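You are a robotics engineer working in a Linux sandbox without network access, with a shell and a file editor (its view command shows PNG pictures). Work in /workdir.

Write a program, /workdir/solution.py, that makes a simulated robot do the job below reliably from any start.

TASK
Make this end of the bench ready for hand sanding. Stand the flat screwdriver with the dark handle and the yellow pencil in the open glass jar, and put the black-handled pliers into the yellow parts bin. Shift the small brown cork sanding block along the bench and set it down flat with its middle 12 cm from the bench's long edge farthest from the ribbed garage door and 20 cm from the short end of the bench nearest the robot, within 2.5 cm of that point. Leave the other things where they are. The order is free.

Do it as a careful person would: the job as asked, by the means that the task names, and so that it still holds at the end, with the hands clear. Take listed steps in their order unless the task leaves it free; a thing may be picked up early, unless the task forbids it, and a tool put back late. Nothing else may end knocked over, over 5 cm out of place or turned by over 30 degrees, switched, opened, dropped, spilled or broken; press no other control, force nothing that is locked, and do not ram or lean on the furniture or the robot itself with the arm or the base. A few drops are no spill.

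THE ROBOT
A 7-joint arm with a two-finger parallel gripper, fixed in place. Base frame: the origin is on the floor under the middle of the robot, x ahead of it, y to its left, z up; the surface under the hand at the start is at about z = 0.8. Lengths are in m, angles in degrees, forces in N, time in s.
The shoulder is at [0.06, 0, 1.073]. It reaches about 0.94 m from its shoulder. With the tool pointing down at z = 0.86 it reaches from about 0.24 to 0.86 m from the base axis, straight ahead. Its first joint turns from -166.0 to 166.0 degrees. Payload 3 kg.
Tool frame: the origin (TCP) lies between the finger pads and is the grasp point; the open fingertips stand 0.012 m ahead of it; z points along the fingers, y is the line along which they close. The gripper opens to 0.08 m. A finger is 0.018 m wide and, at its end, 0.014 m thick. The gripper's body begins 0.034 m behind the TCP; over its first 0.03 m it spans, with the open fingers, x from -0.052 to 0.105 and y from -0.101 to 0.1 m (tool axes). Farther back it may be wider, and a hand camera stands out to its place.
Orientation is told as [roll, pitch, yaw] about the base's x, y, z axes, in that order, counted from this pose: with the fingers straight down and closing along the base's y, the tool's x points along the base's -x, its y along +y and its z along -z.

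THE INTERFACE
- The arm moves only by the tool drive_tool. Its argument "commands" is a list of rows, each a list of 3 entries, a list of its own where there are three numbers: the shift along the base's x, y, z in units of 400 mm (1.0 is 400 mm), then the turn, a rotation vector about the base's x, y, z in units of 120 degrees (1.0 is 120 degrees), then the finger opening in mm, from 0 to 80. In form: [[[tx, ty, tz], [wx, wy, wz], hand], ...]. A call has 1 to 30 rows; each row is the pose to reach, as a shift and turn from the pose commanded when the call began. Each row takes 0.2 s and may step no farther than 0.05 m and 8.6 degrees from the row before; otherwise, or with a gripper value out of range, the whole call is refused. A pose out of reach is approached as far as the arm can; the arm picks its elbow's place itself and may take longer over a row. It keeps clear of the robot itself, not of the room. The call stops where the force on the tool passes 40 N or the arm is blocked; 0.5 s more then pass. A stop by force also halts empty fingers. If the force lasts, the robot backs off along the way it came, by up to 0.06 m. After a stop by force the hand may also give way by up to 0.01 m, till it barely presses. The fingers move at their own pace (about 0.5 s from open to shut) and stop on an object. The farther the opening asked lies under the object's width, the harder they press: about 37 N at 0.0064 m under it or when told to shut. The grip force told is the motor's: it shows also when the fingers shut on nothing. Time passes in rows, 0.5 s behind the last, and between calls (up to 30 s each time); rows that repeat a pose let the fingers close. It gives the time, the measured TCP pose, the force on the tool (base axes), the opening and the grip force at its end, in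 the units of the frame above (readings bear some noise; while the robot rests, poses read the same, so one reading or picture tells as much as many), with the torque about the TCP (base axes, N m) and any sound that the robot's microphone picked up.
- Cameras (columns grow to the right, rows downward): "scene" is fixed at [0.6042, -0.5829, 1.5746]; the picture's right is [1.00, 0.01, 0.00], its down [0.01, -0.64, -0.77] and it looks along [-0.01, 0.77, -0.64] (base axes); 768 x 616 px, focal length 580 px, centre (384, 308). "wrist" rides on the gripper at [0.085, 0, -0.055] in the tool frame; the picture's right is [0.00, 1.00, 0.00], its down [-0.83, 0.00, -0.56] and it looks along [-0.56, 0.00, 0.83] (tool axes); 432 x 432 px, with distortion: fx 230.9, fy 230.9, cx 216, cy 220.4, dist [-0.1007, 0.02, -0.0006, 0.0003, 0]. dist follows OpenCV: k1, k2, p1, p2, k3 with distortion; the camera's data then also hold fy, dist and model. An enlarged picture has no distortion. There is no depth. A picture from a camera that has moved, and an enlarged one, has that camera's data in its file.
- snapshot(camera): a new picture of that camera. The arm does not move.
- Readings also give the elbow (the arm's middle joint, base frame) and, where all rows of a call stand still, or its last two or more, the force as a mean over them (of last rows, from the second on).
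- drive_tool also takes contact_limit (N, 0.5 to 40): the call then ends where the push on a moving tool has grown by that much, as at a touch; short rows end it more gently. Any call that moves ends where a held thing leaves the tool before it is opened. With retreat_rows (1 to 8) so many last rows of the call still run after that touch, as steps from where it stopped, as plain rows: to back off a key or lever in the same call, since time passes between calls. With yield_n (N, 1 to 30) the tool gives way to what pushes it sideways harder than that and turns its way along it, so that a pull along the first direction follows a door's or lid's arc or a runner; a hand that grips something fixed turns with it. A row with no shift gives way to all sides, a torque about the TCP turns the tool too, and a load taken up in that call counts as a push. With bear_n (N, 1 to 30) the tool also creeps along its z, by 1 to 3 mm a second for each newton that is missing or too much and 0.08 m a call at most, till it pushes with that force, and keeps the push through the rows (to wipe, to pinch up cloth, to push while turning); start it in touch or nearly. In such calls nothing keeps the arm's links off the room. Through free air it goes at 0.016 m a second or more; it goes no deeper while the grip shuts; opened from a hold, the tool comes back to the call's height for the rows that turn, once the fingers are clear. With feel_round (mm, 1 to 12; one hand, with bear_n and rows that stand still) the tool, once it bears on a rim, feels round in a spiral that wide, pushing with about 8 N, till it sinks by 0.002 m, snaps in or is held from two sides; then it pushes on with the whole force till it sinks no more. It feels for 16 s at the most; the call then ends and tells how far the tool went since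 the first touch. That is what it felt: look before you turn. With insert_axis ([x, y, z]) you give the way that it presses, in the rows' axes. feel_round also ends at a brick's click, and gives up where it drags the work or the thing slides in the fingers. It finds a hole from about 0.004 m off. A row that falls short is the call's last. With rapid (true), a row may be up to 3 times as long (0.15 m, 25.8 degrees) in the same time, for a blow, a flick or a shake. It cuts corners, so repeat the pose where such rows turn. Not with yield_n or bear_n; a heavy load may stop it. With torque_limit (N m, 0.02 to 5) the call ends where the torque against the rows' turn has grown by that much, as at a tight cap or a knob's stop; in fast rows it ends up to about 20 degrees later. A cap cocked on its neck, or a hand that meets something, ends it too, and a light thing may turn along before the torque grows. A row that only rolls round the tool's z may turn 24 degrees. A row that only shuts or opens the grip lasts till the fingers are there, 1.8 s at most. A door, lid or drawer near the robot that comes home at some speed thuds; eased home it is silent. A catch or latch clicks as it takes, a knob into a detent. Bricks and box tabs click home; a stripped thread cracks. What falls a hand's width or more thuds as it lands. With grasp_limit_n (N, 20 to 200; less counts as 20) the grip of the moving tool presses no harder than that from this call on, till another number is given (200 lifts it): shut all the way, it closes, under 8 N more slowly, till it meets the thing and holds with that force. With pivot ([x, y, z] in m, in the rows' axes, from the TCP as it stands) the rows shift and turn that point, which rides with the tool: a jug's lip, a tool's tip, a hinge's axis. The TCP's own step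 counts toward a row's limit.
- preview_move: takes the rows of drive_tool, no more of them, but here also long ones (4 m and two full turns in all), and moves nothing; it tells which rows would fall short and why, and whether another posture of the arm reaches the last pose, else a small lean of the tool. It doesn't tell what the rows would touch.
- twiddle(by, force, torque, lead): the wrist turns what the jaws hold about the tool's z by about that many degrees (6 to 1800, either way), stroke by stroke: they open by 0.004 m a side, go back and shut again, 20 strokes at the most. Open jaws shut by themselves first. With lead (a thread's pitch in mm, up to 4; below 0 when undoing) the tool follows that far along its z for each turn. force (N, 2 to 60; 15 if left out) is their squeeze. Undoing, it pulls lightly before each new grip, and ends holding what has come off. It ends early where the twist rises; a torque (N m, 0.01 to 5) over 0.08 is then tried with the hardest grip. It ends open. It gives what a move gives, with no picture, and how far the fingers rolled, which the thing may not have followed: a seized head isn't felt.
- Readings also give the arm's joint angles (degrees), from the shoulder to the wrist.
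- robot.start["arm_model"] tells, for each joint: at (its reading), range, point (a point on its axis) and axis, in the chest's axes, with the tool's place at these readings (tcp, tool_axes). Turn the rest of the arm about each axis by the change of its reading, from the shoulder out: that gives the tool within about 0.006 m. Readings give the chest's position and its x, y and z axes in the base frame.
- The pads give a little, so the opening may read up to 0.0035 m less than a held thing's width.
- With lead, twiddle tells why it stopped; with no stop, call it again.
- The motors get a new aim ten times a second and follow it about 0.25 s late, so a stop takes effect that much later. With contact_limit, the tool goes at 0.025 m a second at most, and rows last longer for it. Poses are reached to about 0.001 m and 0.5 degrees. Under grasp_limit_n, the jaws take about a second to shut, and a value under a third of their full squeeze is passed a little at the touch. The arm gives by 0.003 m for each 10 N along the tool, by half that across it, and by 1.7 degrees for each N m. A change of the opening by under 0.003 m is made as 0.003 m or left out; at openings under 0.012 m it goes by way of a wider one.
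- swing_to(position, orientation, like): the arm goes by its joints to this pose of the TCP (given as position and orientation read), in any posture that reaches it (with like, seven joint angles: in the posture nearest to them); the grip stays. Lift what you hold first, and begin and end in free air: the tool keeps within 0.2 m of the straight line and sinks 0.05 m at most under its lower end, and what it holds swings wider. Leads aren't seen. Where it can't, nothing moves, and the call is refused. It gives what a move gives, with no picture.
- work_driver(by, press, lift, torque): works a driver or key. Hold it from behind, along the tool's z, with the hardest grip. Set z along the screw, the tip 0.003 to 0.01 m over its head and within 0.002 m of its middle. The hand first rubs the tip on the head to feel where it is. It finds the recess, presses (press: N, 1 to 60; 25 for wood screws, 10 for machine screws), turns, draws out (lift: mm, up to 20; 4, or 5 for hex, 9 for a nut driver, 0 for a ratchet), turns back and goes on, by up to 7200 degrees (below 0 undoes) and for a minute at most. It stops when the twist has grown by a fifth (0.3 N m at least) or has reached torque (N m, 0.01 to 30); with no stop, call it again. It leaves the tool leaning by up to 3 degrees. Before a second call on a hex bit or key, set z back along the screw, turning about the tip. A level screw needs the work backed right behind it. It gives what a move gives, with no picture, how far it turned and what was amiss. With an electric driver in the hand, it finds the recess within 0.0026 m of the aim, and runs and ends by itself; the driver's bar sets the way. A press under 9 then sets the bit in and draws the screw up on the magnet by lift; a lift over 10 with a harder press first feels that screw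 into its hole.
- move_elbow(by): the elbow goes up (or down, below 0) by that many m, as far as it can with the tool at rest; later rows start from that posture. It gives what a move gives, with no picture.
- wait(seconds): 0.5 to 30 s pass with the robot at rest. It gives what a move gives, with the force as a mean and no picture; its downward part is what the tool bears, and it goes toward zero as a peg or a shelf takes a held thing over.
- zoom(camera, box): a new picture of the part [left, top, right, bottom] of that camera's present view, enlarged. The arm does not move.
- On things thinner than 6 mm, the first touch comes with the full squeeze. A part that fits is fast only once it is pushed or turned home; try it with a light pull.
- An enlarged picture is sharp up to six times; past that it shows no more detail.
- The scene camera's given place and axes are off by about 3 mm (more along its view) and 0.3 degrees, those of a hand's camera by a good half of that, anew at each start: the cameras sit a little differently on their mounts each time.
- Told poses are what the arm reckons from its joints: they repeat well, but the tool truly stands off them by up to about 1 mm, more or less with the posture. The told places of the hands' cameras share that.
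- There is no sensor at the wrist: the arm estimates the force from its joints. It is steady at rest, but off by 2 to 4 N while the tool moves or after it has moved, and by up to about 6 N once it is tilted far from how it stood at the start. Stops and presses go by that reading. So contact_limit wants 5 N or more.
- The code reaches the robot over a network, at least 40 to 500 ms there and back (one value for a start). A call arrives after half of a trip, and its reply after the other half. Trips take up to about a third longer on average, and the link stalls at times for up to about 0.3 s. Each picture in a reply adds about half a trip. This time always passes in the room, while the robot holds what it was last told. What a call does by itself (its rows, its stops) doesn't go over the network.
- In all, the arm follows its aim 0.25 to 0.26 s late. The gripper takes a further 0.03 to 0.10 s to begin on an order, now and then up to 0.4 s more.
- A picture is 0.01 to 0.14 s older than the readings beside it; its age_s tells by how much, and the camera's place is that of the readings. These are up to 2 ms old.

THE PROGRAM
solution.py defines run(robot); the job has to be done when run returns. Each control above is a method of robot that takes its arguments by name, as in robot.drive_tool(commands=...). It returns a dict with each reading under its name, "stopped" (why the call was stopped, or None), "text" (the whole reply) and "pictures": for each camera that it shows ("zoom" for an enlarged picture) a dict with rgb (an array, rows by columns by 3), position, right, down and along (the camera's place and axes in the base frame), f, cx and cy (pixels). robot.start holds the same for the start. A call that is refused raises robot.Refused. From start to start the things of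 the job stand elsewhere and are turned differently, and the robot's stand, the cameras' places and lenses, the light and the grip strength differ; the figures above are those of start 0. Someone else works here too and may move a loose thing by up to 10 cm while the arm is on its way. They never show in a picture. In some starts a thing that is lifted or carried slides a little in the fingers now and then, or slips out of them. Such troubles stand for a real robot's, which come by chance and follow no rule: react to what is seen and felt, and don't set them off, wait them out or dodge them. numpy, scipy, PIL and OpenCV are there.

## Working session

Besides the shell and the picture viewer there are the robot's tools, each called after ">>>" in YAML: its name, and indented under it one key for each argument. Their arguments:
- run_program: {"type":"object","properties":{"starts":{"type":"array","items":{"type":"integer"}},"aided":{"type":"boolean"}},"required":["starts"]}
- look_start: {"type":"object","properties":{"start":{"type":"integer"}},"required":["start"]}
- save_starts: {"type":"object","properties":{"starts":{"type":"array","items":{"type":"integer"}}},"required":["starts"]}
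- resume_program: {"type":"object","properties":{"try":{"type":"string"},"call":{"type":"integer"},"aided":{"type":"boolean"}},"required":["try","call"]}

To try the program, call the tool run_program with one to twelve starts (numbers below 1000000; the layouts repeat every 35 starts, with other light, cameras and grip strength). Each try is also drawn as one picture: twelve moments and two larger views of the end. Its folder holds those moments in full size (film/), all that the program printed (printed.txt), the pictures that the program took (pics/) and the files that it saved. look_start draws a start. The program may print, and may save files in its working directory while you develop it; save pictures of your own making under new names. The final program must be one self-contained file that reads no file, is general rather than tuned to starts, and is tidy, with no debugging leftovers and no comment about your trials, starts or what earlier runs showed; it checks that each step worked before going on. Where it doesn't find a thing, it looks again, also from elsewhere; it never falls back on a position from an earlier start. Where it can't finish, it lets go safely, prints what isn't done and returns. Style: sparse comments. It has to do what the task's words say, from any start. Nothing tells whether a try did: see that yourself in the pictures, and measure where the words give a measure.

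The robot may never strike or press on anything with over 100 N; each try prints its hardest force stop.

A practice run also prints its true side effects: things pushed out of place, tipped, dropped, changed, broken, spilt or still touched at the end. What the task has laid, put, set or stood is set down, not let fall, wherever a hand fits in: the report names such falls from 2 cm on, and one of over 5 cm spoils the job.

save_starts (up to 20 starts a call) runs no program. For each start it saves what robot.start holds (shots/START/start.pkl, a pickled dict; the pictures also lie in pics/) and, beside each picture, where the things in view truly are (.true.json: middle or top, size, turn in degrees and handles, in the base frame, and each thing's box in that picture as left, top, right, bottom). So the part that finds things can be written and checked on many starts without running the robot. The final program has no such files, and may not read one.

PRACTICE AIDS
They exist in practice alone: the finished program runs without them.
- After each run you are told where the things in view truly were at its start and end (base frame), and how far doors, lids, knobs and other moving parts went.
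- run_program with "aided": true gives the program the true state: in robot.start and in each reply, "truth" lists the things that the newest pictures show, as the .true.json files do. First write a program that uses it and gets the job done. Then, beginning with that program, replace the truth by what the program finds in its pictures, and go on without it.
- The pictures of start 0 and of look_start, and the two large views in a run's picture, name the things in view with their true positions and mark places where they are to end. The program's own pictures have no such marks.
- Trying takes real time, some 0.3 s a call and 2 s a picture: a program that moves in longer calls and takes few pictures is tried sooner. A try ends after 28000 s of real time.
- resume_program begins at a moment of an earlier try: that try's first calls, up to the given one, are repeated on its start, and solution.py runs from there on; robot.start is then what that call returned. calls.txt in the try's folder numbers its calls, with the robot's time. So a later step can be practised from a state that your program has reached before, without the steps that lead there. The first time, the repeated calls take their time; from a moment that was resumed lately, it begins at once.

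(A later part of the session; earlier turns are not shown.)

```bash
cd /workdir && cat src/h_job.py
```

```text
# ---------------------------------------------------------------- the job

class Eyes:
    def __init__(self, robot, arm):
        self.robot, self.arm = robot, arm
        self.cameras = {"scene": Camera(1.0), "wrist": Camera(0.6)}
        self.scene = self.snapshot("scene")

    def view(self, camera, picture):
        """A picture with the robot itself blanked out."""
        view, arm = View(picture, self.cameras[camera]), self.arm
        solids = [apply(arm.pose, part) for part in fingers(arm.opening) + [PALM]]
        if camera == "scene":
            solids += arm.kinematics.solids(arm.joints) + [apply(arm.pose, part) for part in FITTINGS]
        view.hide(solids)
        return view

    def snapshot(self, camera):
        return self.view(camera, self.robot.snapshot(camera=camera)["pictures"][camera])

    def zoom(self, points, radius):
        """An enlarged scene picture of everything within the radius of the points."""
        pixels = self.scene.project(np.reshape(points, (-1, 1, 3)) + np.vstack([radius * circle(12), 0.16 * UP]))
        low, high = (np.nan_to_num(bound(pixels, (0, 1))).clip(0, self.scene.size) for bound in (np.min, np.max))
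        size = self.scene.size * np.clip(((high - low) / self.scene.size).max(), 0.2, 1)
        low = np.clip((low + high - size) / 2, 0, self.scene.size - size)
        reply = self.robot.zoom(camera="scene", box=[int(value) for value in (*low, *(low + size))])
        return self.view("scene", reply["pictures"]["zoom"])

    def look(self, points, radius=0.24):
        return [self.snapshot("wrist"), self.zoom(points, radius)]


class Load:
    """A thing in the hand: where it lay, how it was taken, how it is held now and at what slope it stops sagging."""

    def __init__(self, name, origin, tool):
        self.name, self.origin = name, origin
        hold = np.linalg.inv(origin) @ tool
        self.taken = self.hold = aligned(hold) if name in TOOLS else hold
        self.hang = 0.0

    def pose(self, tool):
        return tool @ np.linalg.inv(self.hold)

    def is_shallow(self):
        return pads_of(self.hold)[2] > pads_of(self.taken)[2] + 0.005

    def points(self):
        """The loaded hand in the tool frame, with room for the pliers' heavy head to swing down."""
        swing = (self.name == "pliers") * (PLIERS.reach + abs(pads_of(self.hold)[0]) - 0.035)
        return np.vstack([loaded_hand(self.name, self.hold), swing * circle(24)[:, [0, 2, 1]]])


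def displacement(a, b):
    ends = [(-0.07, 0, 0), (0.07, 0, 0)]
    return np.linalg.norm(apply(a, ends) - apply(b, ends), axis=1).max()


class Job:
    def __init__(self, robot):
        self.robot = robot
        self.arm = Arm(robot)
        self.eyes = Eyes(robot, self.arm)
        self.planner = Planner(self.arm.kinematics)
        self.things = self.planner.things
        self.goal = None
        self.load = None
        self.done = set()
        self.tours = self.fresh_grips = 0

    # -- moving

    def move(self, poses, **options):
        stopped = self.arm.follow(poses, **options)
        if self.load and stopped:
            self.arm.set_grip(0)
        if self.load and self.arm.opening < 0.0025:
            name, self.load = self.load.name, None
            raise Trouble(f"the {name} slipped out of the fingers")
        return stopped

    def route(self, goal):
        points = self.load.points() if self.load else hand_points(0.08)
        return self.planner.route(self.arm.aim, self.arm.joints, goal, points)

    def column(self, pose, start, end):
        return self.arm.kinematics.raised(pose, span(start, end, 0.02))

    def rise(self):
        foot = self.arm.aim
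        height = self.route(foot)[0][0, 2, 3] - foot[2, 3]
        if height > 0.002:
            way = self.column(foot, 0, height)
            self.move(way[1:2], step=0.007)
            self.move(way[2:])

    def travel(self, goal):
        """Go up, and across to above the goal."""
        self.rise()
        path, joints = self.route(goal)
        stopped = self.move(path)
        if stopped == FELL_SHORT:
            self.move([shift(z=0.06) @ self.arm.aim])
            stopped = self.arm.swing(shift(z=0.06) @ path[-1], joints)
            if stopped is None or stopped == FELL_SHORT:
                stopped = self.move(path[-1:])
        if stopped:
            self.planner.failures.append(goal)
            raise Trouble(f"the hand did not get to its place: {stopped}")
        self.arm.lift_elbow(joints)

    def descend(self, goal, height=0.0, contact_limit=8):
        """Go down to a height over the goal, unless something is in the way."""
        start = max(self.arm.aim[2, 3] - goal[2, 3], height)
        options = {"contact_limit": contact_limit} if contact_limit else {}
        return self.move(self.column(goal, start, height), **options)

    def lower(self, way):
        """Go down to a way and feel along it; gives how far from its end the hand has stopped."""
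        stopped = self.descend(way[0])
        curved = len(way) > 2 and apart(self.arm.pose, way[0])[0] < 0.03
        for _ in range(3 if curved else not stopped):
            passed = np.argmin(apart(self.arm.pose, way[:-1])[0])
            if not self.move(way[passed + 1:], step=0.002, contact_limit=6) or apart(self.arm.pose, way[-1])[0] < 0.015:
                break
        return apart(self.arm.pose, way[-1])[0]

    # -- looking

    def tour(self, bench):
        """Pictures of this end of the bench from four places; each tour has places of its own."""
        wobble = 0.05 * circle(5)[2 * self.tours % 5] * (self.tours > 0)
        spots = apply(bench, np.array([(0.17, 0.2, 0), (0.17, -0.18, 0), (0.5, -0.18, 0), (0.5, 0.2, 0)]) + wobble)
        bearings = self.arm.kinematics.bearing(spots)
        way = 1 if self.arm.kinematics.bearing(self.arm.pose[:3, 3]) < bearings.mean() else -1
        spots = spots[np.argsort(way * bearings)]
        rolls = np.radians([-50, 10, 70, 130])[::(-1) ** self.tours]
        self.tours += 1
        views = []
        for k, (spot, roll) in enumerate(zip(spots, rolls)):
            self.hover_over(spot, roll)
            views += self.eyes.look(spots[(k + 2) % 4], 0.26)
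        return views

    def hover_over(self, spot, roll):
        pose = self.planner.viewpoint(spot, roll)
        if pose is not None:
            with contextlib.suppress(Trouble):
                self.travel(pose)

    def measure_bench(self):
        views = [self.eyes.scene, self.eyes.snapshot("wrist")]
        bench = find_bench(views)
        for _ in range(3):
            views = views[:2] + views[2:][-8:] + self.tour(bench)
            before, bench = bench, find_bench(views)
            side = door_side(views, bench)
            if side and apart(before, bench)[0] < 0.1:
                break
        if not side:
            raise Trouble("could not make out the garage door")
        calibrate(views, bench)
        self.planner.bench = bench = fit_bench(views, bench)
        self.goal = apply(bench, [(GOAL_FROM_END, -side * (BENCH_WIDTH / 2 - GOAL_FROM_EDGE), 0)])[0]
        return views

    def survey(self):
        """Find everything that stands or lies on this end of the bench."""
        views = self.measure_bench() if self.goal is None else self.tour(self.planner.bench)
        grid = Grid(self.planner.bench, (0, 0.9), (-BENCH_WIDTH / 2, BENCH_WIDTH / 2), 0.002)
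        bare = bare_bench(views, grid)
        learn_colours(views, grid, bare)
        for name in PARTS:
            if name in TOOLS and name in self.done:
                continue
            finder = Finder(name, views, self.things)
            finds = [finder.search(self.planner.bench)]
            finds += [finder.fit(self.things[name])] if name in self.things else []
            pose, likeness = max(finds, key=lambda found: found[1])
            note(name, pose, likeness)
            if likeness > CONVINCING[name]:
                self.things[name] = pose
            elif name in HELD_WIDTHS:
                self.things.pop(name, None)
        self.planner.mark_clutter(grid, bare)

    def refresh(self, views, needed=None):
        """Bring the things near the hand up to date; gives how far the farthest has moved."""
        moved = 0.0
        for name, known in list(self.things.items()):
            if name != needed and apart(known, self.arm.pose)[0] > 0.45:
                continue
            finder = Finder(name, [view for view in views if view.overlooks(known)], self.things)
            before, sight = finder.likeness(known), finder.in_sight(known)
            if sight < 0.3 or (name != needed and before > CONVINCING[name]):
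                continue
            pose, likeness = finder.track(self.planner.bench, known)
            distance = displacement(pose, known)
            note(name, pose, likeness, before, sight)
            if likeness > max(CONVINCING[name], before + 0.05 + 5 * min(distance, 0.02)):
                self.things[name], moved = pose, max(moved, distance)
            elif name == needed and sight > 0.6 and max(likeness, before) < 0.6 * CONVINCING[name]:
                raise Trouble(f"the {name} is not where it was")
        return moved

    def recheck_hold(self, views):
        """See whether the held thing has turned or slid; gives by how much."""
        load = self.load
        before, sag = load.pose(self.arm.pose), tilt_of(load.hold)
        hold = load.hold
        load.hold = Finder(load.name, views, {}).in_hand(self.arm.pose, load.hold)
        note_hold(load.name, hold, load.hold)
        after = load.pose(self.arm.pose)
        if tilt_of(load.hold) > sag + PIVOT:
            load.hang = max(load.hang, np.arcsin(-after[2, 0]))
        return displacement(before, after)

    def is_inside(self, name, views):
        container = self.things[CONTAINERS[name]]
        if CONTAINERS[name] == "bin":
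            share = Finder("bin", views, self.things).dark_share(container)
            note_text(f"dark share {share:.3f}")
            return share > SEEN_INSIDE[name]
        pose, likeness = Finder(name, views, {}).in_jar(container)
        note(name + " in jar", pose, likeness)
        if likeness > SEEN_INSIDE[name]:
            self.planner.standing[name] = np.linalg.inv(container) @ pose
        return likeness > SEEN_INSIDE[name]

    def confirm(self, name):
        """Look for a tool in its container, from other places if need be."""
        for roll in (None, 0, 1.6):
            spot = self.things[CONTAINERS[name]][:3, 3]
            if roll is not None:
                self.hover_over(spot, roll)
            views = self.eyes.look(spot + 0.05 * UP, 0.16)
            self.refresh(views)
            if self.is_inside(name, views):
                return
        self.planner.standing.pop(name, None)
        raise Trouble(f"cannot see the {name} in the {CONTAINERS[name]}")

    # -- handling

    def take(self, name, choose):
        """Pick a thing up; choose gives a hold and places for it, and is asked again whenever things have moved."""
        self.arm.grip = OPEN_TO_TAKE[name]
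        for _ in range(4):
            hold, places = choose()
            self.travel(self.things[name] @ hold)
            if self.approach(name, hold):
                break
        else:
            raise Trouble(f"could not get the fingers round the {name}")
        self.arm.set_grip(0)
        if not HELD_WIDTHS[name][0] < self.arm.opening < HELD_WIDTHS[name][1]:
            self.let_go(OPEN_TO_TAKE[name])
            self.planner.failures.append(self.things[name] @ hold)
            raise Trouble(f"the fingers did not close on the {name}")
        load = self.load = Load(name, self.things.pop(name), self.arm.pose)
        self.rise()
        if name == "block" and self.arm.opening < BLOCK_WIDTH + 0.001:
            load.taken = load.hold = aligned(load.hold)
        self.recheck_hold(self.eyes.look(self.arm.pose[:3, 3] - 0.1 * UP, 0.2))
        if name == "pliers" and places is None and self.fresh_grips < 2 and load.is_shallow():
            self.fresh_grips += 1
            raise Trouble("the pliers have slid to the fingertips and need a fresh grip")
        return places

    def approach(self, name, hold):
        """Go down to a hold in stages, looking before and after each; False if the plan no longer fits."""
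        def disturbed():
            return self.refresh(self.eyes.look(self.things[name][:3, 3]), name) > 0.008

        if disturbed():
            return False
        goal, slack = self.things[name] @ hold, 0.005 * (name in ("pencil", "pliers"))
        blocked = self.descend(goal, 0.06)
        if not blocked:
            if disturbed():
                return False
            goal = self.things[name] @ hold
            blocked = self.lower(shift(z=[0.012, -slack]) @ goal) > slack + 0.004
        if blocked:
            if not disturbed():
                self.planner.failures.append(goal)
            return False
        if slack:
            self.move([shift(z=max(0.0008, goal[2, 3] - 0.002 - self.arm.pose[2, 3])) @ self.arm.pose])
        return not disturbed()

    def let_go(self, opening):
        self.load = None
        self.arm.set_grip(opening)
        self.rise()

    def bring(self, plan, needed=None):
        """Bring the held thing above the way that plan gives, until a fresh look finds little changed."""
        change = np.inf
        for looks_left in (3, 2, 1, 0):
            way, *rest = plan()
            self.travel(way[0])
            if change < 0.012 or not looks_left:
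                break
            views = self.eyes.look([np.r_[way[0, :2, 3], BENCH_Z], self.arm.pose[:3, 3] - 0.1 * UP], 0.2)
            change = max(self.refresh(views, needed), self.recheck_hold(views))
            if change < 0.003:
                break
        return way, *rest

    def lay(self, places, cost):
        """Set the held thing down on the bench, at the best of the places."""
        load = self.load
        for _ in range(2):
            way, place = self.bring(lambda: self.planner.laying(load.name, load.taken, load.hold, places, cost))
            if self.lower(way) < 0.035:
                break
            self.planner.failures.append(way[0])
        else:
            raise Trouble(f"the {load.name} met something on its way down")
        self.things[load.name] = place
        self.let_go(OPEN_TO_TAKE[load.name])
        self.refresh(self.eyes.look(place[:3, 3]), load.name)

    def put_in(self):
        """Stand the held tool on the floor of its container and let go."""
        load, container = self.load, CONTAINERS[self.load.name]

        def plan():
            cost, way = self.planner.putting(load.name, load.hold, load.hang)
            if np.isinf(cost):
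                raise Trouble(f"the {load.name} cannot be brought into the {container} as it is held")
            return way, cost

        for slack in (0.02, 0.03, 0.04):
            way, cost = self.bring(plan, container)
            if container == "bin":
                over_rim = apply(way[0], hand_points(0.08))[:, 2].min() - BENCH_Z - BIN_HEIGHT
                self.descend(way[0], max(0.025, 0.02 - over_rim), contact_limit=None)
            left = self.lower(way)
            note_text(f"put {load.name}: cost {cost/1000:.4f} left {left:.3f}")
            if self.refresh(self.eyes.look(self.things[container][:3, 3]), container) < 0.025:
                if left < slack:
                    break
                self.planner.failures.append(way[0])
        else:
            raise Trouble(f"the {load.name} did not go down into the {container}")
        if container == "jar":
            self.planner.standing[load.name] = np.linalg.inv(self.things["jar"]) @ load.pose(self.arm.pose)
        self.let_go(OPEN_TO_LEAVE[load.name])

    def put_aside(self):
        """Set whatever is still in the hand down on the bench, and bring the hand clear."""
        with contextlib.suppress(Trouble):
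            if self.load:
                self.lay(*self.planner.free_places(self.load.name, [self.load.origin[:3, 3], self.goal]))
        with contextlib.suppress(Trouble):
            if self.load:
                back = self.load.origin @ self.load.taken
                self.travel(back)
                self.lower(shift(z=[0.02, -0.005]) @ back)
                self.let_go(OPEN_TO_TAKE[self.load.name])
        with contextlib.suppress(Trouble):
            self.rise()

    def stow(self, name):
        for may_move in (True, True, False):
            places = self.take(name, lambda: self.planner.for_tool(name, self.goal, may_move))
            if places is None:
                break
            self.lay(*places)
        self.put_in()
        self.confirm(name)

    def shift_block(self):
        self.refresh(self.eyes.look(self.things["block"][:3, 3]), "block")
        for tolerance in (0.01, 0.012, 0.015, 0.02):
            if np.linalg.norm((self.things["block"][:3, 3] - self.goal)[:2]) < tolerance:
                return
            self.lay(*self.take("block", lambda: self.planner.for_block(self.goal)))
        raise Trouble("the block is not at its place")

    def attempt(self, name):
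        for thing in [CONTAINERS.get(name, name)] + ["sander"] * (self.tours < 3):
            if thing not in self.things:
                raise Trouble(f"cannot find the {thing}")
        if name == "block":
            self.shift_block()
        elif name in self.things:
            self.done.discard("block")
            self.stow(name)
        else:
            self.confirm(name)

    def run(self):
        tries = dict.fromkeys(["pencil", "pliers", "screwdriver", "block"], 0)
        stale = True
        while steps := [name for name in tries if name not in self.done and tries[name] < 6]:
            name = min(steps, key=lambda name: tries[name] // 2 + 1.5 * (name == "block"))
            self.planner.margin = 0.011 if tries[name] < 2 else 0.005
            try:
                if self.load:
                    raise Trouble("the hand is not free")
                if stale:
                    self.survey()
                    stale = False
                self.attempt(name)
                self.done.add(name)
            except (Trouble, self.robot.Refused) as trouble:
                print(f"{name}: {trouble}")
                tries[name] += 1
                self.put_aside()
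                stale = True
        for name in tries:
            if name not in self.done:
                print(f"Not done: the {name}.")


def run(robot):
    Job(robot).run()
```

```bash
cd /workdir && cat src/c_shapes.py src/d_plan.py
```

```text
# ---------------------------------------------------------------- shapes

def tapered_box(levels, step):
    """Surface points of a solid given as (z, x_low, x_high, y_low, y_high) levels."""
    levels = np.array(levels, float)
    points = []
    for k, (a, b) in enumerate(zip(levels, levels[1:])):
        ts = span(0, 1, step / abs(b[0] - a[0]))
        for t in ts:
            z, x0, x1, y0, y1 = a + t * (b - a)
            x, y = combos(span(x0, x1, step), span(y0, y1, step))
            cap = (k == 0 and t == 0) or (k == len(levels) - 2 and t == 1)
            keep = cap | np.isin(x, (x0, x1)) | np.isin(y, (y0, y1))
            points.append(np.c_[x, y, np.full(len(x), z)][keep])
    return np.vstack(points)


FINGER = tapered_box([(0.012, -0.009, 0.009, 0, 0.0148), (-0.005, -0.009, 0.009, 0, 0.015),
                      (-0.022, -0.0105, 0.0105, 0.012, 0.0265), (-0.034, -0.0105, 0.0105, 0.012, 0.0265)], 0.0065)
PALM = np.vstack([
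    tapered_box([(-0.034, -0.019, 0.019, -0.1, 0.1), (-0.05, -0.023, 0.023, -0.104, 0.104)], 0.009),
    tapered_box([(-0.06, -0.025, 0.025, -0.104, 0.104), (-0.1, -0.032, 0.032, -0.104, 0.104),
                 (-0.16, -0.04, 0.04, -0.1, 0.1)], 0.022)])
FITTINGS = [
    tapered_box([(-0.044, -0.053, -0.03, -0.017, 0.017), (-0.084, -0.053, -0.03, -0.017, 0.017)], 0.01),
    tapered_box([(-0.048, 0.085, 0.1, -0.014, 0.014), (-0.06, 0.073, 0.107, -0.014, 0.014),
                 (-0.09, 0.073, 0.107, -0.014, 0.014)], 0.012),
    np.array([(0.03 + 0.045 * t, y, -0.087 + 0.02 * t) for t in span(0, 1, 0.2) for y in (-0.006, 0.006)]),
    np.vstack([0.048 * circle(14) + z * UP for z in span(-0.1, -0.29, 0.03)])]
HAND_BODY = np.vstack([PALM] + FITTINGS)
PAD_Z = 0.0035
CAMERA = frame(np.array([[0, 1, 0], [-0.829, 0, -0.559], [-0.559, 0, 0.829]]).T, [0.085, 0, -0.055])


def fingers(opening):
    finger = FINGER + [0, opening / 2, 0]
    return [finger, finger * [1, -1, 1]]


def hand_points(opening):
    return np.vstack(fingers(opening) + [HAND_BODY])


class Tool:
    """A long thing made of tubes, each a list of (x, y, radius) stations; +x is its working end."""

    def __init__(self, name, tubes, axis_height, pitch=0.0):
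        self.name = name
        self.tubes = [np.array(t, float) for t in tubes]
        self.resting = shift(z=axis_height) @ turn("y", pitch)
        self.reach = max(t[:, 0].max() for t in self.tubes)
        self.balls = np.vstack([np.c_[[np.interp(span(t[0, 0], t[-1, 0], 0.004), t[:, 0], c) for c in t.T]].T
                                for t in self.tubes])

    def points(self, grow=0.0):
        around = np.roll(circle(8), 1, axis=1)
        return np.vstack([[x, y, 0] + (r + grow) * around for x, y, r in self.balls[::2].tolist() + [self.balls[-1]]])

    def width(self, x):
        near = self.balls[np.abs(self.balls[:, 0] - x) < 0.008]
        return 2 * (np.abs(near[:, 1]) + near[:, 2]).max() if len(near) else 0.0


PENCIL = Tool("pencil", [[(-0.0735, 0, 0.0036), (0.057, 0, 0.0038), (0.0735, 0, 0.0008)]], 0.0037)
SCREWDRIVER = Tool("screwdriver", [[
    (-0.1075, 0, 0.009), (-0.103, 0, 0.0135), (-0.085, 0, 0.0157), (-0.043, 0, 0.0157), (-0.02, 0, 0.0108),
    (-0.006, 0, 0.0125), (0.003, 0, 0.008), (0.005, 0, 0.003), (0.1075, 0, 0.003)]], 0.0125, np.radians(3))
PLIERS = Tool("pliers", [
    [(-0.0865, 0.0205 * k, 0.0058), (-0.04, 0.0208 * k, 0.0062), (-0.01, 0.0185 * k, 0.0066),
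     (0.013, 0.0145 * k, 0.0068), (0.016, 0.0135 * k, 0.004), (0.036, 0.007 * k, 0.005),
     (0.069, 0.0062 * k, 0.0062), (0.0865, 0.0035 * k, 0.0035)] for k in (-1, 1)], 0.0075)

# Boxes (x_low, x_high, y_low, y_high, height) in the thing's own frame.
BLOCK_BOXES = [(-BLOCK_LENGTH / 2, BLOCK_LENGTH / 2, -BLOCK_WIDTH / 2, BLOCK_WIDTH / 2, BLOCK_HEIGHT)]
SANDER_BOXES = [(-0.065, 0.122, -0.055, 0.055, 0.05), (-0.02, 0.12, -0.04, 0.04, 0.177), (-0.115, 0, -0.022, 0.022, 0.165),
                (-0.085, 0.138, -0.058, 0.058, 0.026), (-0.18, -0.11, -0.012, 0.012, 0.13)]
BIN_BOXES = [(-0.1175, 0.1175, -0.075, -0.068, BIN_HEIGHT), (-0.1175, 0.1175, 0.068, 0.075, BIN_HEIGHT),
             (-0.1175, -0.105, -0.075, 0.075, BIN_HEIGHT), (0.11, 0.1175, -0.075, 0.075, BIN_HEIGHT),
             (-0.1175, 0.1175, -0.075, 0.075, BIN_FLOOR)]


class Terrain:
    """Heights of whatever the hand has to stay above."""
    CELL, HALF = 0.002, 1.3

    def __init__(self, level=0.0):
        self.heights = np.full((int(2 * self.HALF / self.CELL),) * 2, BENCH_Z + level, np.float32)

    def cells(self, points):
        index = np.clip(((points[..., :2] + self.HALF) / self.CELL).astype(np.int32), 0, len(self.heights) - 1)
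        return index[..., 0], index[..., 1]

    def window(self, pose, radius):
        """The cells round a pose, and their coordinates in its frame."""
        low = np.clip(((pose[:2, 3] - radius + self.HALF) / self.CELL).astype(int), 0, len(self.heights))
        high = np.clip(low + int(2 * radius / self.CELL) + 2, 0, len(self.heights))
        x, y = np.meshgrid(*[(np.arange(a, b) + 0.5) * self.CELL - self.HALF - c
                             for a, b, c in zip(low, high, pose[:2, 3])], indexing="ij")
        c, s = np.cos(heading(pose)), np.sin(heading(pose))
        return self.heights[low[0]:high[0], low[1]:high[1]], c * x + s * y, c * y - s * x

    def add_boxes(self, pose, boxes, side, top):
        cells, x, y = self.window(pose, 1.5 * np.abs(boxes)[:, :4].max() + side)
        for x0, x1, y0, y1, height in boxes:
            inside = np.hypot(x - np.clip(x, x0, x1), y - np.clip(y, y0, y1)) <= side
            cells[inside] = np.maximum(cells[inside], BENCH_Z + height + (top if height > 0.01 else 0))

    def add_ring(self, pose, inner, outer, height):
        cells, x, y = self.window(pose, outer)
        inside = (np.hypot(x, y) >= inner) & (np.hypot(x, y) <= outer)
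        cells[inside] = np.maximum(cells[inside], BENCH_Z + height)

    def add_tool(self, pose, tool, side, top):
        for centre, radius in zip(apply(pose, tool.balls * [1, 1, 0]), tool.balls[:, 2]):
            self.add_ring(shift(*centre), 0, radius + side, centre[2] - BENCH_Z + radius + top)

    def clearance(self, points):
        """How far each set of points could sink."""
        return (points[..., 2] - self.heights[self.cells(points)]).min(-1)

    def gap(self, poses, points):
        poses, points = poses.reshape(-1, 4, 4).astype(np.float32), points.astype(np.float32)
        return np.concatenate([self.clearance(apply(poses[k:k + 400], points)) for k in range(0, len(poses), 400)]
                              + [np.zeros(0)])



# ---------------------------------------------------------------- planning

TOOLS = {tool.name: tool for tool in (PENCIL, SCREWDRIVER, PLIERS)}
CONTAINERS = {"pencil": "jar", "screwdriver": "jar", "pliers": "bin"}
HELD_WIDTHS = {"pencil": (0.003, 0.011), "screwdriver": (0.018, 0.036), "pliers": (0.018, 0.062), "block": (0.054, 0.074)}
OPEN_TO_TAKE = {"pencil": 0.026, "screwdriver": 0.05, "pliers": 0.076, "block": 0.08}
OPEN_TO_LEAVE = {"pencil": 0.014, "screwdriver": 0.046, "pliers": 0.066, "block": 0.08}
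TRAVEL_HEIGHT = 0.18
PIVOT = np.radians(7)


def body_points(name, grow=0.0):
    if name in TOOLS:
        return TOOLS[name].points(grow)
    x, y = BLOCK_LENGTH / 2 + grow, BLOCK_WIDTH / 2 + grow
    return tapered_box([(0, -x, x, -y, y), (BLOCK_HEIGHT, -x, x, -y, y)], 0.01)


def resting(name):
    return TOOLS[name].resting if name in TOOLS else np.eye(4)


def half_length(name):
    return TOOLS[name].reach if name in TOOLS else BLOCK_LENGTH / 2


def loaded_hand(name, hold):
    return np.vstack([hand_points(OPEN_TO_LEAVE[name]), apply(np.linalg.inv(hold), body_points(name))])


def holds(name, stations, tilts, skews=(0,), offsets=(0,)):
    """Tool poses in the frame of a lying thing, for pads at the stations and fingers leaning by the tilts."""
    station, tilt, skew, offset, flip = combos(stations, np.radians(tilts), np.radians(skews), offsets, (0, np.pi))
    corner = 0.0085 * np.cos(tilt) + 0.009 * np.abs(np.sin(tilt))
    middle = {"pencil": 0, "screwdriver": 0.012, "pliers": 0, "block": 0.015}[name]
    pads = shift(station, offset, np.maximum(middle, corner + 0.001))
    poses = pads @ turn("z", skew) @ turn("y", -tilt) @ turn("z", flip) @ frame(TOOL_DOWN, PAD_Z * UP)
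    return np.linalg.inv(resting(name)) @ poses


# Holds by one end reach down into a container; holds near the middle carry a thing from place to place.
END_HOLDS = {
    "pencil": np.vstack([holds("pencil", [-0.059], [0, 20, 32, 45]), holds("pencil", [0.048], [-32, -45])]),
    "screwdriver": holds("screwdriver", [-0.075], [-15, 0, 15, 30, 42]),
    "pliers": holds("pliers", [-0.066], [0, 15, 30, 42]),
}
LEVEL_HOLDS = {
    "pencil": holds("pencil", [0, -0.03, 0.03, -0.055, 0.05], [0, -20, 20, -40, 40], [0, -20, 20]),
    "screwdriver": holds("screwdriver", [-0.045, -0.08, -0.012], [0, -20, 20, -40, 40], [0, -15, 15]),
    "pliers": np.vstack([holds("pliers", [-0.015, -0.04, -0.07], [0, -20, 20, -40, 40], [0, -10, 10]),
                         holds("pliers", [0.05], [0, -20, 20, -40, 40], [0, -15, 15], [0, -0.017, 0.017])]),
    "block": holds("block", [0, -0.022, 0.022, -0.042, 0.042], [0, -15, 15, -30, 30, -43, 43], [0, -9, 9, -16, 16]),
}


def pads_of(hold):
    return hold[:3, 3] + PAD_Z * hold[:3, 2]


def tilt_of(hold):
    return np.arctan2(hold[0, 2], -hold[2, 2])


def swung(hold, angle):
    """The hold after the thing has turned between the pads; a positive angle lowers its working end."""
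    return shift(*pads_of(hold)) @ turn("y", -angle) @ shift(*-pads_of(hold)) @ hold


def aligned(hold):
    """The hold after a tool has lined itself up between the closing pads."""
    x, y, z = pads_of(hold)
    return shift(x, 0, z) @ turn("z", np.arctan(hold[0, 1] / hold[1, 1])) @ shift(-x, -y, -z) @ hold


def easing(places, hold, tip, steeper, pivot):
    """Tool poses that set a thing's tip down and then lower the rest of it round the tip, to places @ hold.

    On the way the thing's slope lessens by steeper, and it turns between the pads by pivot."""
    lead = np.sign(tip) * PIVOT
    share = np.linspace(1, 0, 7).reshape((-1,) + (1,) * (places.ndim - 2))
    poses = places @ shift(tip) @ turn("y", share * (steeper + lead)) @ shift(-tip) @ swung(hold, share * (pivot + lead))
    return shift(z=0.008 * share ** 4) @ poses


def jar_places(name, hold):
    """Poses of a tool standing on the jar's floor, and how far its middle would sink from each."""
    bearing, lean, foot = combos(np.radians(np.arange(0, 360, 12)), np.radians([-21, -16, -8, 0, 6, 12, 17, 21]),
                                 span(-0.024, 0.024, 0.006))
    end = -np.sign(hold[0, 3])
    poses = (turn("z", bearing) @ shift(foot, 0, JAR_FLOOR + 0.001) @ turn("y", np.pi / 2 - lean)
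             @ turn("z", (end < 0) * np.pi) @ shift(-end * TOOLS[name].reach))
    return poses, 0.075 * (np.cos(lean) - np.cos(0.55)) + 0.05 * np.abs(foot)


def bin_places():
    """Poses of the pliers with the nose on the bin's floor, their slopes, and how far their middle would sink."""
    bearing, slope, x, y, roll = combos(np.radians(np.arange(0, 360, 15)),
                                        np.radians([27, 30, 33, 37, 42, 48, 55, 62, 70]),
                                        span(-0.08, 0.08, 0.02), span(-0.04, 0.04, 0.02), np.radians([-32, -16, 0, 16, 32]))
    noses = shift(x, y, BIN_FLOOR + 0.003) @ turn("z", bearing)
    poses = noses @ turn("y", slope) @ turn("x", roll) @ shift(-PLIERS.reach)
    handles = np.abs(apply(noses, [(-0.16, 0, 0)])[:, 0, :2]) + 0.02
    leaning = np.clip((handles - [BIN_LENGTH / 2, BIN_WIDTH / 2]).max(1), 0, 0.08)
    return poses, slope, poses[:, 2, 3] + 0.05 * np.hypot(*poses[:, :2, 3].T) + 0.015 * np.abs(roll) + 0.3 * leaning


def cheapest(cost, extra):
    """The least of cost + extra(indices), and its index; extra is worked out only while it can matter."""
    best, order = (np.inf, None), np.argsort(cost)
    for batch in np.split(order, np.arange(200, len(order), 200))[:15]:
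        if not len(batch) or cost[batch[0]] >= best[0] - 0.2:
            break
        total = cost[batch] + extra(batch)
        best = least(best, (total.min(), batch[np.argmin(total)]))
    return best


def least(*plans):
    return min(plans, key=lambda plan: plan[0])


class Planner:
    """Chooses holds and tool poses. Costs are in centimetres of fall, or what is judged as bad as that."""

    def __init__(self, kinematics):
        self.kinematics = kinematics
        self.bench = None
        self.things = {}
        self.standing = {}
        self.clutter = Terrain()
        self.failures = []
        self.margin = 0.011

    def terrain(self, without=None, close=None):
        """Everything but one thing, with a margin; a narrow one round the thing that is being worked on."""
        terrain = Terrain()
        for name, pose in self.things.items():
            side, top = (0.004, 0.004) if name == close else (self.margin, 0.7 * self.margin)
            if name == without:
                continue
            if name in TOOLS:
                terrain.add_tool(pose, TOOLS[name], 0.4 * side, 0.4 * top)
            elif name == "block":
                terrain.add_boxes(pose, BLOCK_BOXES, 0.4 * side, 0.4 * top)
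            elif name == "jar":
                terrain.add_ring(pose, 0, JAR_RADIUS, JAR_FLOOR)
                terrain.add_ring(pose, JAR_MOUTH - side, JAR_RADIUS + self.margin, JAR_HEIGHT + top)
            else:
                terrain.add_boxes(pose, BIN_BOXES if name == "bin" else SANDER_BOXES, side, top)
        if "screwdriver" in self.standing:
            terrain.add_tool(self.things["jar"] @ self.standing["screwdriver"], SCREWDRIVER, self.margin, 0.01)
        return terrain

    def canopy(self):
        """The level above which the hand may travel."""
        canopy = Terrain(TRAVEL_HEIGHT)
        if "sander" in self.things:
            canopy.add_boxes(self.things["sander"], SANDER_BOXES, 0.04, 0.03)
        if "screwdriver" in self.standing:
            canopy.add_ring(self.things["jar"], 0, 0.13, 2 * SCREWDRIVER.reach + 0.025)
        return canopy

    def mark_clutter(self, grid, bare):
        """Treat whatever is neither bare bench nor a known thing as a low obstacle."""
        known = self.terrain()
        near = ndimage.binary_dilation(known.heights[known.cells(grid.points)] > BENCH_Z + 0.001, iterations=14)
        blobs = ndimage.binary_dilation(ndimage.binary_opening(~bare & ~near, iterations=4), iterations=12) & ~near
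        self.clutter = Terrain()
        self.clutter.heights[self.clutter.cells(grid.points[blobs])] = BENCH_Z + 0.035
        self.clutter.heights = ndimage.maximum_filter(self.clutter.heights, 3)

    def on_bench(self, points, margin):
        local = apply(np.linalg.inv(self.bench), points)
        return (local[..., 0] > margin) & (np.abs(local[..., 1]) < BENCH_WIDTH / 2 - margin)

    def fits(self, terrain, poses, points):
        """Which of the tool poses are within reach and clear of everything."""
        free = (self.kinematics.stretch(poses) < FULL_STRETCH) & (poses[:, 2, 2] < -0.1)
        for some in (points[::9], points):
            free[free] = terrain.gap(poses[free], some) > 0
        return free

    def posture(self, terrain, poses, points):
        """Cost of the arm's posture at the poses, and on the way up from them to travel height."""
        q, cost = self.kinematics.solve(poses)
        cost[terrain.clearance(self.kinematics.links(q)) < 0.012] = np.inf
        from_column = np.linalg.norm(apply(poses, HAND_BODY[::5])[..., :2] - self.kinematics.shoulder[:2], axis=-1)
        cost += np.where(from_column.min(1) < 0.14, np.inf, 20 * np.maximum(0, 0.2 - from_column.min(1)))
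        good = np.isfinite(cost)
        if good.any():
            lift = np.maximum(0, -self.canopy().gap(poses[good], points))
            top = self.kinematics.raised(poses[good], lift)
            drawn = np.linalg.norm((top - poses[good])[:, :2, 3], axis=1)
            way = self.kinematics.raised(poses[good][drawn > 0], span(0.15, 1, 0.15)[:, None] * lift[drawn > 0])
            drawn[drawn > 0] += np.where(terrain.gap(way, points).reshape(len(way), -1).min(0) < 0, np.inf, 0)
            cost[good] = np.maximum(cost[good], self.kinematics.solve(top, q[good])[1]) + 10 * drawn
        for failure in self.failures:
            distance, angle = apart(failure, poses)
            cost += 2.5 * ((distance < 0.03) & (angle < 0.25))
        return cost

    def reaching(self, name, poses, terrain):
        """Cost of bringing the open hand down to each of the poses."""
        cost = np.full(len(poses), np.inf)
        points = hand_points(OPEN_TO_TAKE[name])
        free = self.fits(terrain, poses, points)
        if free.any():
            cost[free] = self.posture(terrain, poses[free], points) + 1.5 * (self.clutter.gap(poses[free], HAND_BODY) < 0)
        return cost

    def taking(self, name, options):
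        return self.reaching(name, self.things[name] @ options, self.terrain(close=name))

    def into_jar(self, name, hold):
        """Cost and last stretch of the way that stands a tool in the jar, as deep as the hand allows."""
        terrain = self.terrain(name, "jar")
        poses, settle = jar_places(name, hold)
        poses, cost = self.things["jar"] @ poses, 100 * settle
        if name == "screwdriver" and "pencil" in self.standing:
            pencil = apply(self.things["jar"] @ self.standing["pencil"], body_points("pencil"))
            handle = apply(poses, [(-0.02, 0, 0)])[:, 0]
            cost += 60 * np.maximum(0, 0.035 - np.linalg.norm((handle - pencil[pencil[:, 2].argmax()])[:, :2], axis=1))
        tools = shift(z=-0.004) @ poses @ hold
        gap = np.maximum(0, -terrain.gap(tools, hand_points(OPEN_TO_LEAVE[name])))
        tools = shift(z=gap) @ tools
        fits = (gap < 0.045) & (self.kinematics.stretch(tools) < FULL_STRETCH) & (tools[:, 2, 2] < -0.1)
        fits[fits] = terrain.gap(shift(z=0.012) @ poses[fits], body_points(name, 0.003)) > 0
        cost, k = cheapest(np.where(fits, cost + 150 * gap, np.inf),
                           lambda some: self.posture(terrain, tools[some], loaded_hand(name, hold)))
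        return cost, None if k is None else shift(z=[0.016, 0]) @ tools[k]

    def into_bin(self, hold, hang):
        """Cost and last stretch of the way that lays the pliers in the bin; they sag at slopes under hang."""
        terrain, hand = self.terrain("pliers", "bin"), hand_points(OPEN_TO_LEAVE["pliers"])
        body = body_points("pliers", 0.003)[::3]
        places, slopes, settle = bin_places()
        places = self.things["bin"] @ places
        steeper = np.maximum(PIVOT, hang - slopes)
        best = (np.inf, None)
        for sag, pivot in zip(*combos(np.radians([0, 20, 40]), np.radians([7, 22, 37, 55]))) if hang else [(0, PIVOT)]:
            first, last = swung(hold, sag), swung(hold, sag - pivot)
            cost = 100 * settle + sag + 0.3 * pivot
            k = np.flatnonzero((cost < best[0]) & ((sag == 0) | (steeper > PIVOT)))
            k = k[self.fits(terrain, places[k] @ last, hand)]
            k = k[terrain.gap(shift(z=0.012) @ places[k], body) > 0]
            ways = easing(places[k], last, PLIERS.reach, steeper[k], pivot)
            fits = terrain.gap(shift(z=0.004) @ ways[0] @ np.linalg.inv(first), body) > 0
            for poses in ways[:-1:2]:
                fits[fits] = self.fits(terrain, poses[fits], hand)
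            total, at = cheapest(np.where(fits, cost[k], np.inf), lambda some: np.maximum(
                self.posture(terrain, ways[0, some], loaded_hand("pliers", first)),
                self.posture(terrain, ways[-1, some], hand)))
            if total < best[0]:
                best = (total, ways[:, at])
        return best

    def putting(self, name, hold, hang=0.0):
        return self.into_bin(hold, hang) if name == "pliers" else self.into_jar(name, hold)

    def free_places(self, name, around):
        """Poses on the bench, round the given points, at which the thing could lie, and the cost of each."""
        x, y, angle = combos(span(-0.12, 0.12, 0.04), span(-0.12, 0.12, 0.04), np.radians(np.arange(0, 360, 20)))
        poses = np.vstack([flat(point[0] + x, point[1] + y, angle) for point in around])
        near, far = (body_points(name, grow)[::3] * [1, 1, 0] + 0.0015 * UP for grow in (0.012, 0.035))
        terrain = self.terrain(name)
        poses = poses[self.on_bench(apply(poses, near), 0.025).all(1) & (terrain.gap(poses, near) > 0)]
        cost = 4 * (self.clutter.gap(poses, near) < 0) + (terrain.gap(poses, far) < 0)
        return poses @ resting(name), cost + 3 * np.linalg.norm(poses[:, :3, 3] - around[0], axis=1)

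    def carrying(self, name, places, place_cost):
        """Moving a thing level to one of the places: cost, hold and place."""
        options, terrain = LEVEL_HOLDS[name], self.terrain(name)
        skew, tilt, station, offset = np.abs(options[:, (0, 0, 0, 1), (1, 2, 3, 3)]).T
        take_cost = self.taking(name, options) + 6 * skew + 0.5 * tilt + 15 * station + 80 * offset
        best = (np.inf, None, None)
        for k in np.argsort(take_cost):
            if not len(places) or take_cost[k] + np.min(place_cost) >= best[0] - 0.05:
                break
            hold = aligned(options[k]) if name in TOOLS else options[k]
            total = take_cost[k] + place_cost + self.reaching(name, places @ hold, terrain)
            best = least(best, (total.min(), options[k], places[np.argmin(total)]))
        return best

    def laying(self, name, taken, hold, places, cost):
        """Cost, last stretch of the way, and place for laying down a thing that may have sagged since it was taken."""
        terrain, hand = self.terrain(), hand_points(OPEN_TO_TAKE[name])
        level = shift(pads_of(hold)[0] - pads_of(taken)[0]) @ taken
        sag = tilt_of(hold) - tilt_of(taken)
        if abs(sag) > PIVOT:
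            ways = easing(places, level, np.sign(sag) * half_length(name), sag, sag)
        else:
            ways = shift(z=[[0.02], [0]]) @ places @ level
        fits = terrain.gap(shift(z=0.005) @ places, body_points(name)) > 0
        for poses in ways:
            fits[fits] = self.fits(terrain, shift(z=0.003) @ poses[fits], hand)
        total, k = cheapest(np.where(fits, cost, np.inf), lambda some: np.maximum(
            self.posture(terrain, ways[0, some], hand), self.posture(terrain, ways[-1, some], hand)))
        if k is None or np.isinf(total):
            raise Trouble(f"found no room to set the {name} down")
        return np.vstack([ways[:, k], shift(z=[-0.008]) @ ways[-1, k]]), places[k]

    def for_tool(self, name, spare, may_move):
        """The hold to take a tool by, and the places to lay it first if it cannot go straight in."""
        options = END_HOLDS[name]
        put = np.array([self.putting(name, hold)[0] for hold in options])
        direct = put + self.taking(name, options)
        plan = (direct.min(), options[np.argmin(direct)], None)
        if may_move and direct.min() > put.min() + 3:
            places, cost = self.free_places(name, [spare, self.things[name][:3, 3]])
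            terrain = self.terrain(name)
            cost += np.min([put[k] + self.reaching(name, places @ options[k], terrain) for k in np.argsort(put)[:4]], 0)
            few = np.argsort(cost)[:200]
            total, hold, _ = self.carrying(name, places[few], cost[few] + 1.5)
            plan = least(plan, (total, hold, (places[few], cost[few])))
        if np.isinf(plan[0]):
            raise Trouble(f"found no way to bring the {name} into the {CONTAINERS[name]}")
        return plan[1:]

    def for_block(self, goal):
        """The hold to take the block by, and its poses at the goal; it had best lie along the bench."""
        angle = np.radians(np.arange(0, 360, 15))
        places = flat(*goal[:2], heading(self.bench) + angle)
        free = self.terrain("block").gap(shift(z=0.001) @ places, body_points("block")) > 0
        places, cost = places[free], 0.3 * np.abs(np.sin(angle[free]))
        total, hold, _ = self.carrying("block", places, cost)
        if np.isinf(total):
            raise Trouble("found no way to bring the block to its place")
        return hold, (places, cost)

    def viewpoint(self, spot, roll):
        """A tool pose from which the wrist camera looks down on a spot."""
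        lean, spin, distance = combos(np.radians(span(-20, 50, 10)), roll + np.radians(span(-40, 40, 20)), (0.42, 0.48))
        poses = (shift(*spot) @ turn("z", self.kinematics.bearing(spot)) @ turn("y", -lean) @ turn("z", spin)
                 @ shift(z=distance) @ turn("y", np.radians(15)) @ frame(TOOL_DOWN, 0) @ shift(*-CAMERA[:3, 3]))
        cost = self.kinematics.solve(poses)[1] + 3 * lean ** 2 + 0.5 * (spin - roll) ** 2
        cost += 20 * np.maximum(0, 0.3 - np.linalg.norm(poses[:, :2, 3] - self.kinematics.shoulder[:2], axis=1))
        cost[apply(poses, HAND_BODY)[..., 2].min(1) < BENCH_Z + 0.26] = np.inf
        return poses[np.argmin(cost)] if np.isfinite(cost.min()) else None

    def route(self, start, joints, goal, points):
        """Poses up from the start and across, at travel height, to above the goal."""
        canopy = self.canopy()

        def lifted(poses, seeds):
            for _ in range(2):
                poses = self.kinematics.raised(poses, np.maximum(0, -canopy.gap(poses, points)))
            q, cost = self.kinematics.solve(poses, seeds)
            low_links = np.maximum(0, -0.015 - canopy.clearance(self.kinematics.links(q)))
            return self.kinematics.raised(poses, low_links), q, cost

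        ends, q, _ = lifted(np.array([start, goal]), np.vstack([joints, self.kinematics.solve(goal[None])[0]]))
        t = np.linspace(0, 1, int(np.abs(q[1] - q[0]).max() / 0.12 + apart(*ends)[0] / 0.08) + 2)[:, None]
        seeds = q[0] + t * (q[1] - q[0])
        by_joints = self.kinematics.forward(seeds)[0]
        by_joints[[0, -1]] = ends
        straight = by_joints.copy()
        straight[:, :3, 3] = ends[0, :3, 3] + t * (ends[1, :3, 3] - ends[0, :3, 3])
        offset = straight[:, :2, 3] - self.kinematics.shoulder[:2]
        radius = np.linalg.norm(offset, axis=1, keepdims=True)
        straight[:, :2, 3] += unit(offset) * np.maximum(0, min(radius[0, 0], radius[-1, 0], 0.38) - radius)
        path, _, cost = lifted(straight, seeds)
        if np.isinf(cost[1:-1]).any():
            path = lifted(by_joints, seeds)[0]
        heights = path[:, 2, 3]
        path[1:-1] = self.kinematics.raised(path, ndimage.maximum_filter1d(heights, 3) - heights)[1:-1]
        return path, q[1]
```

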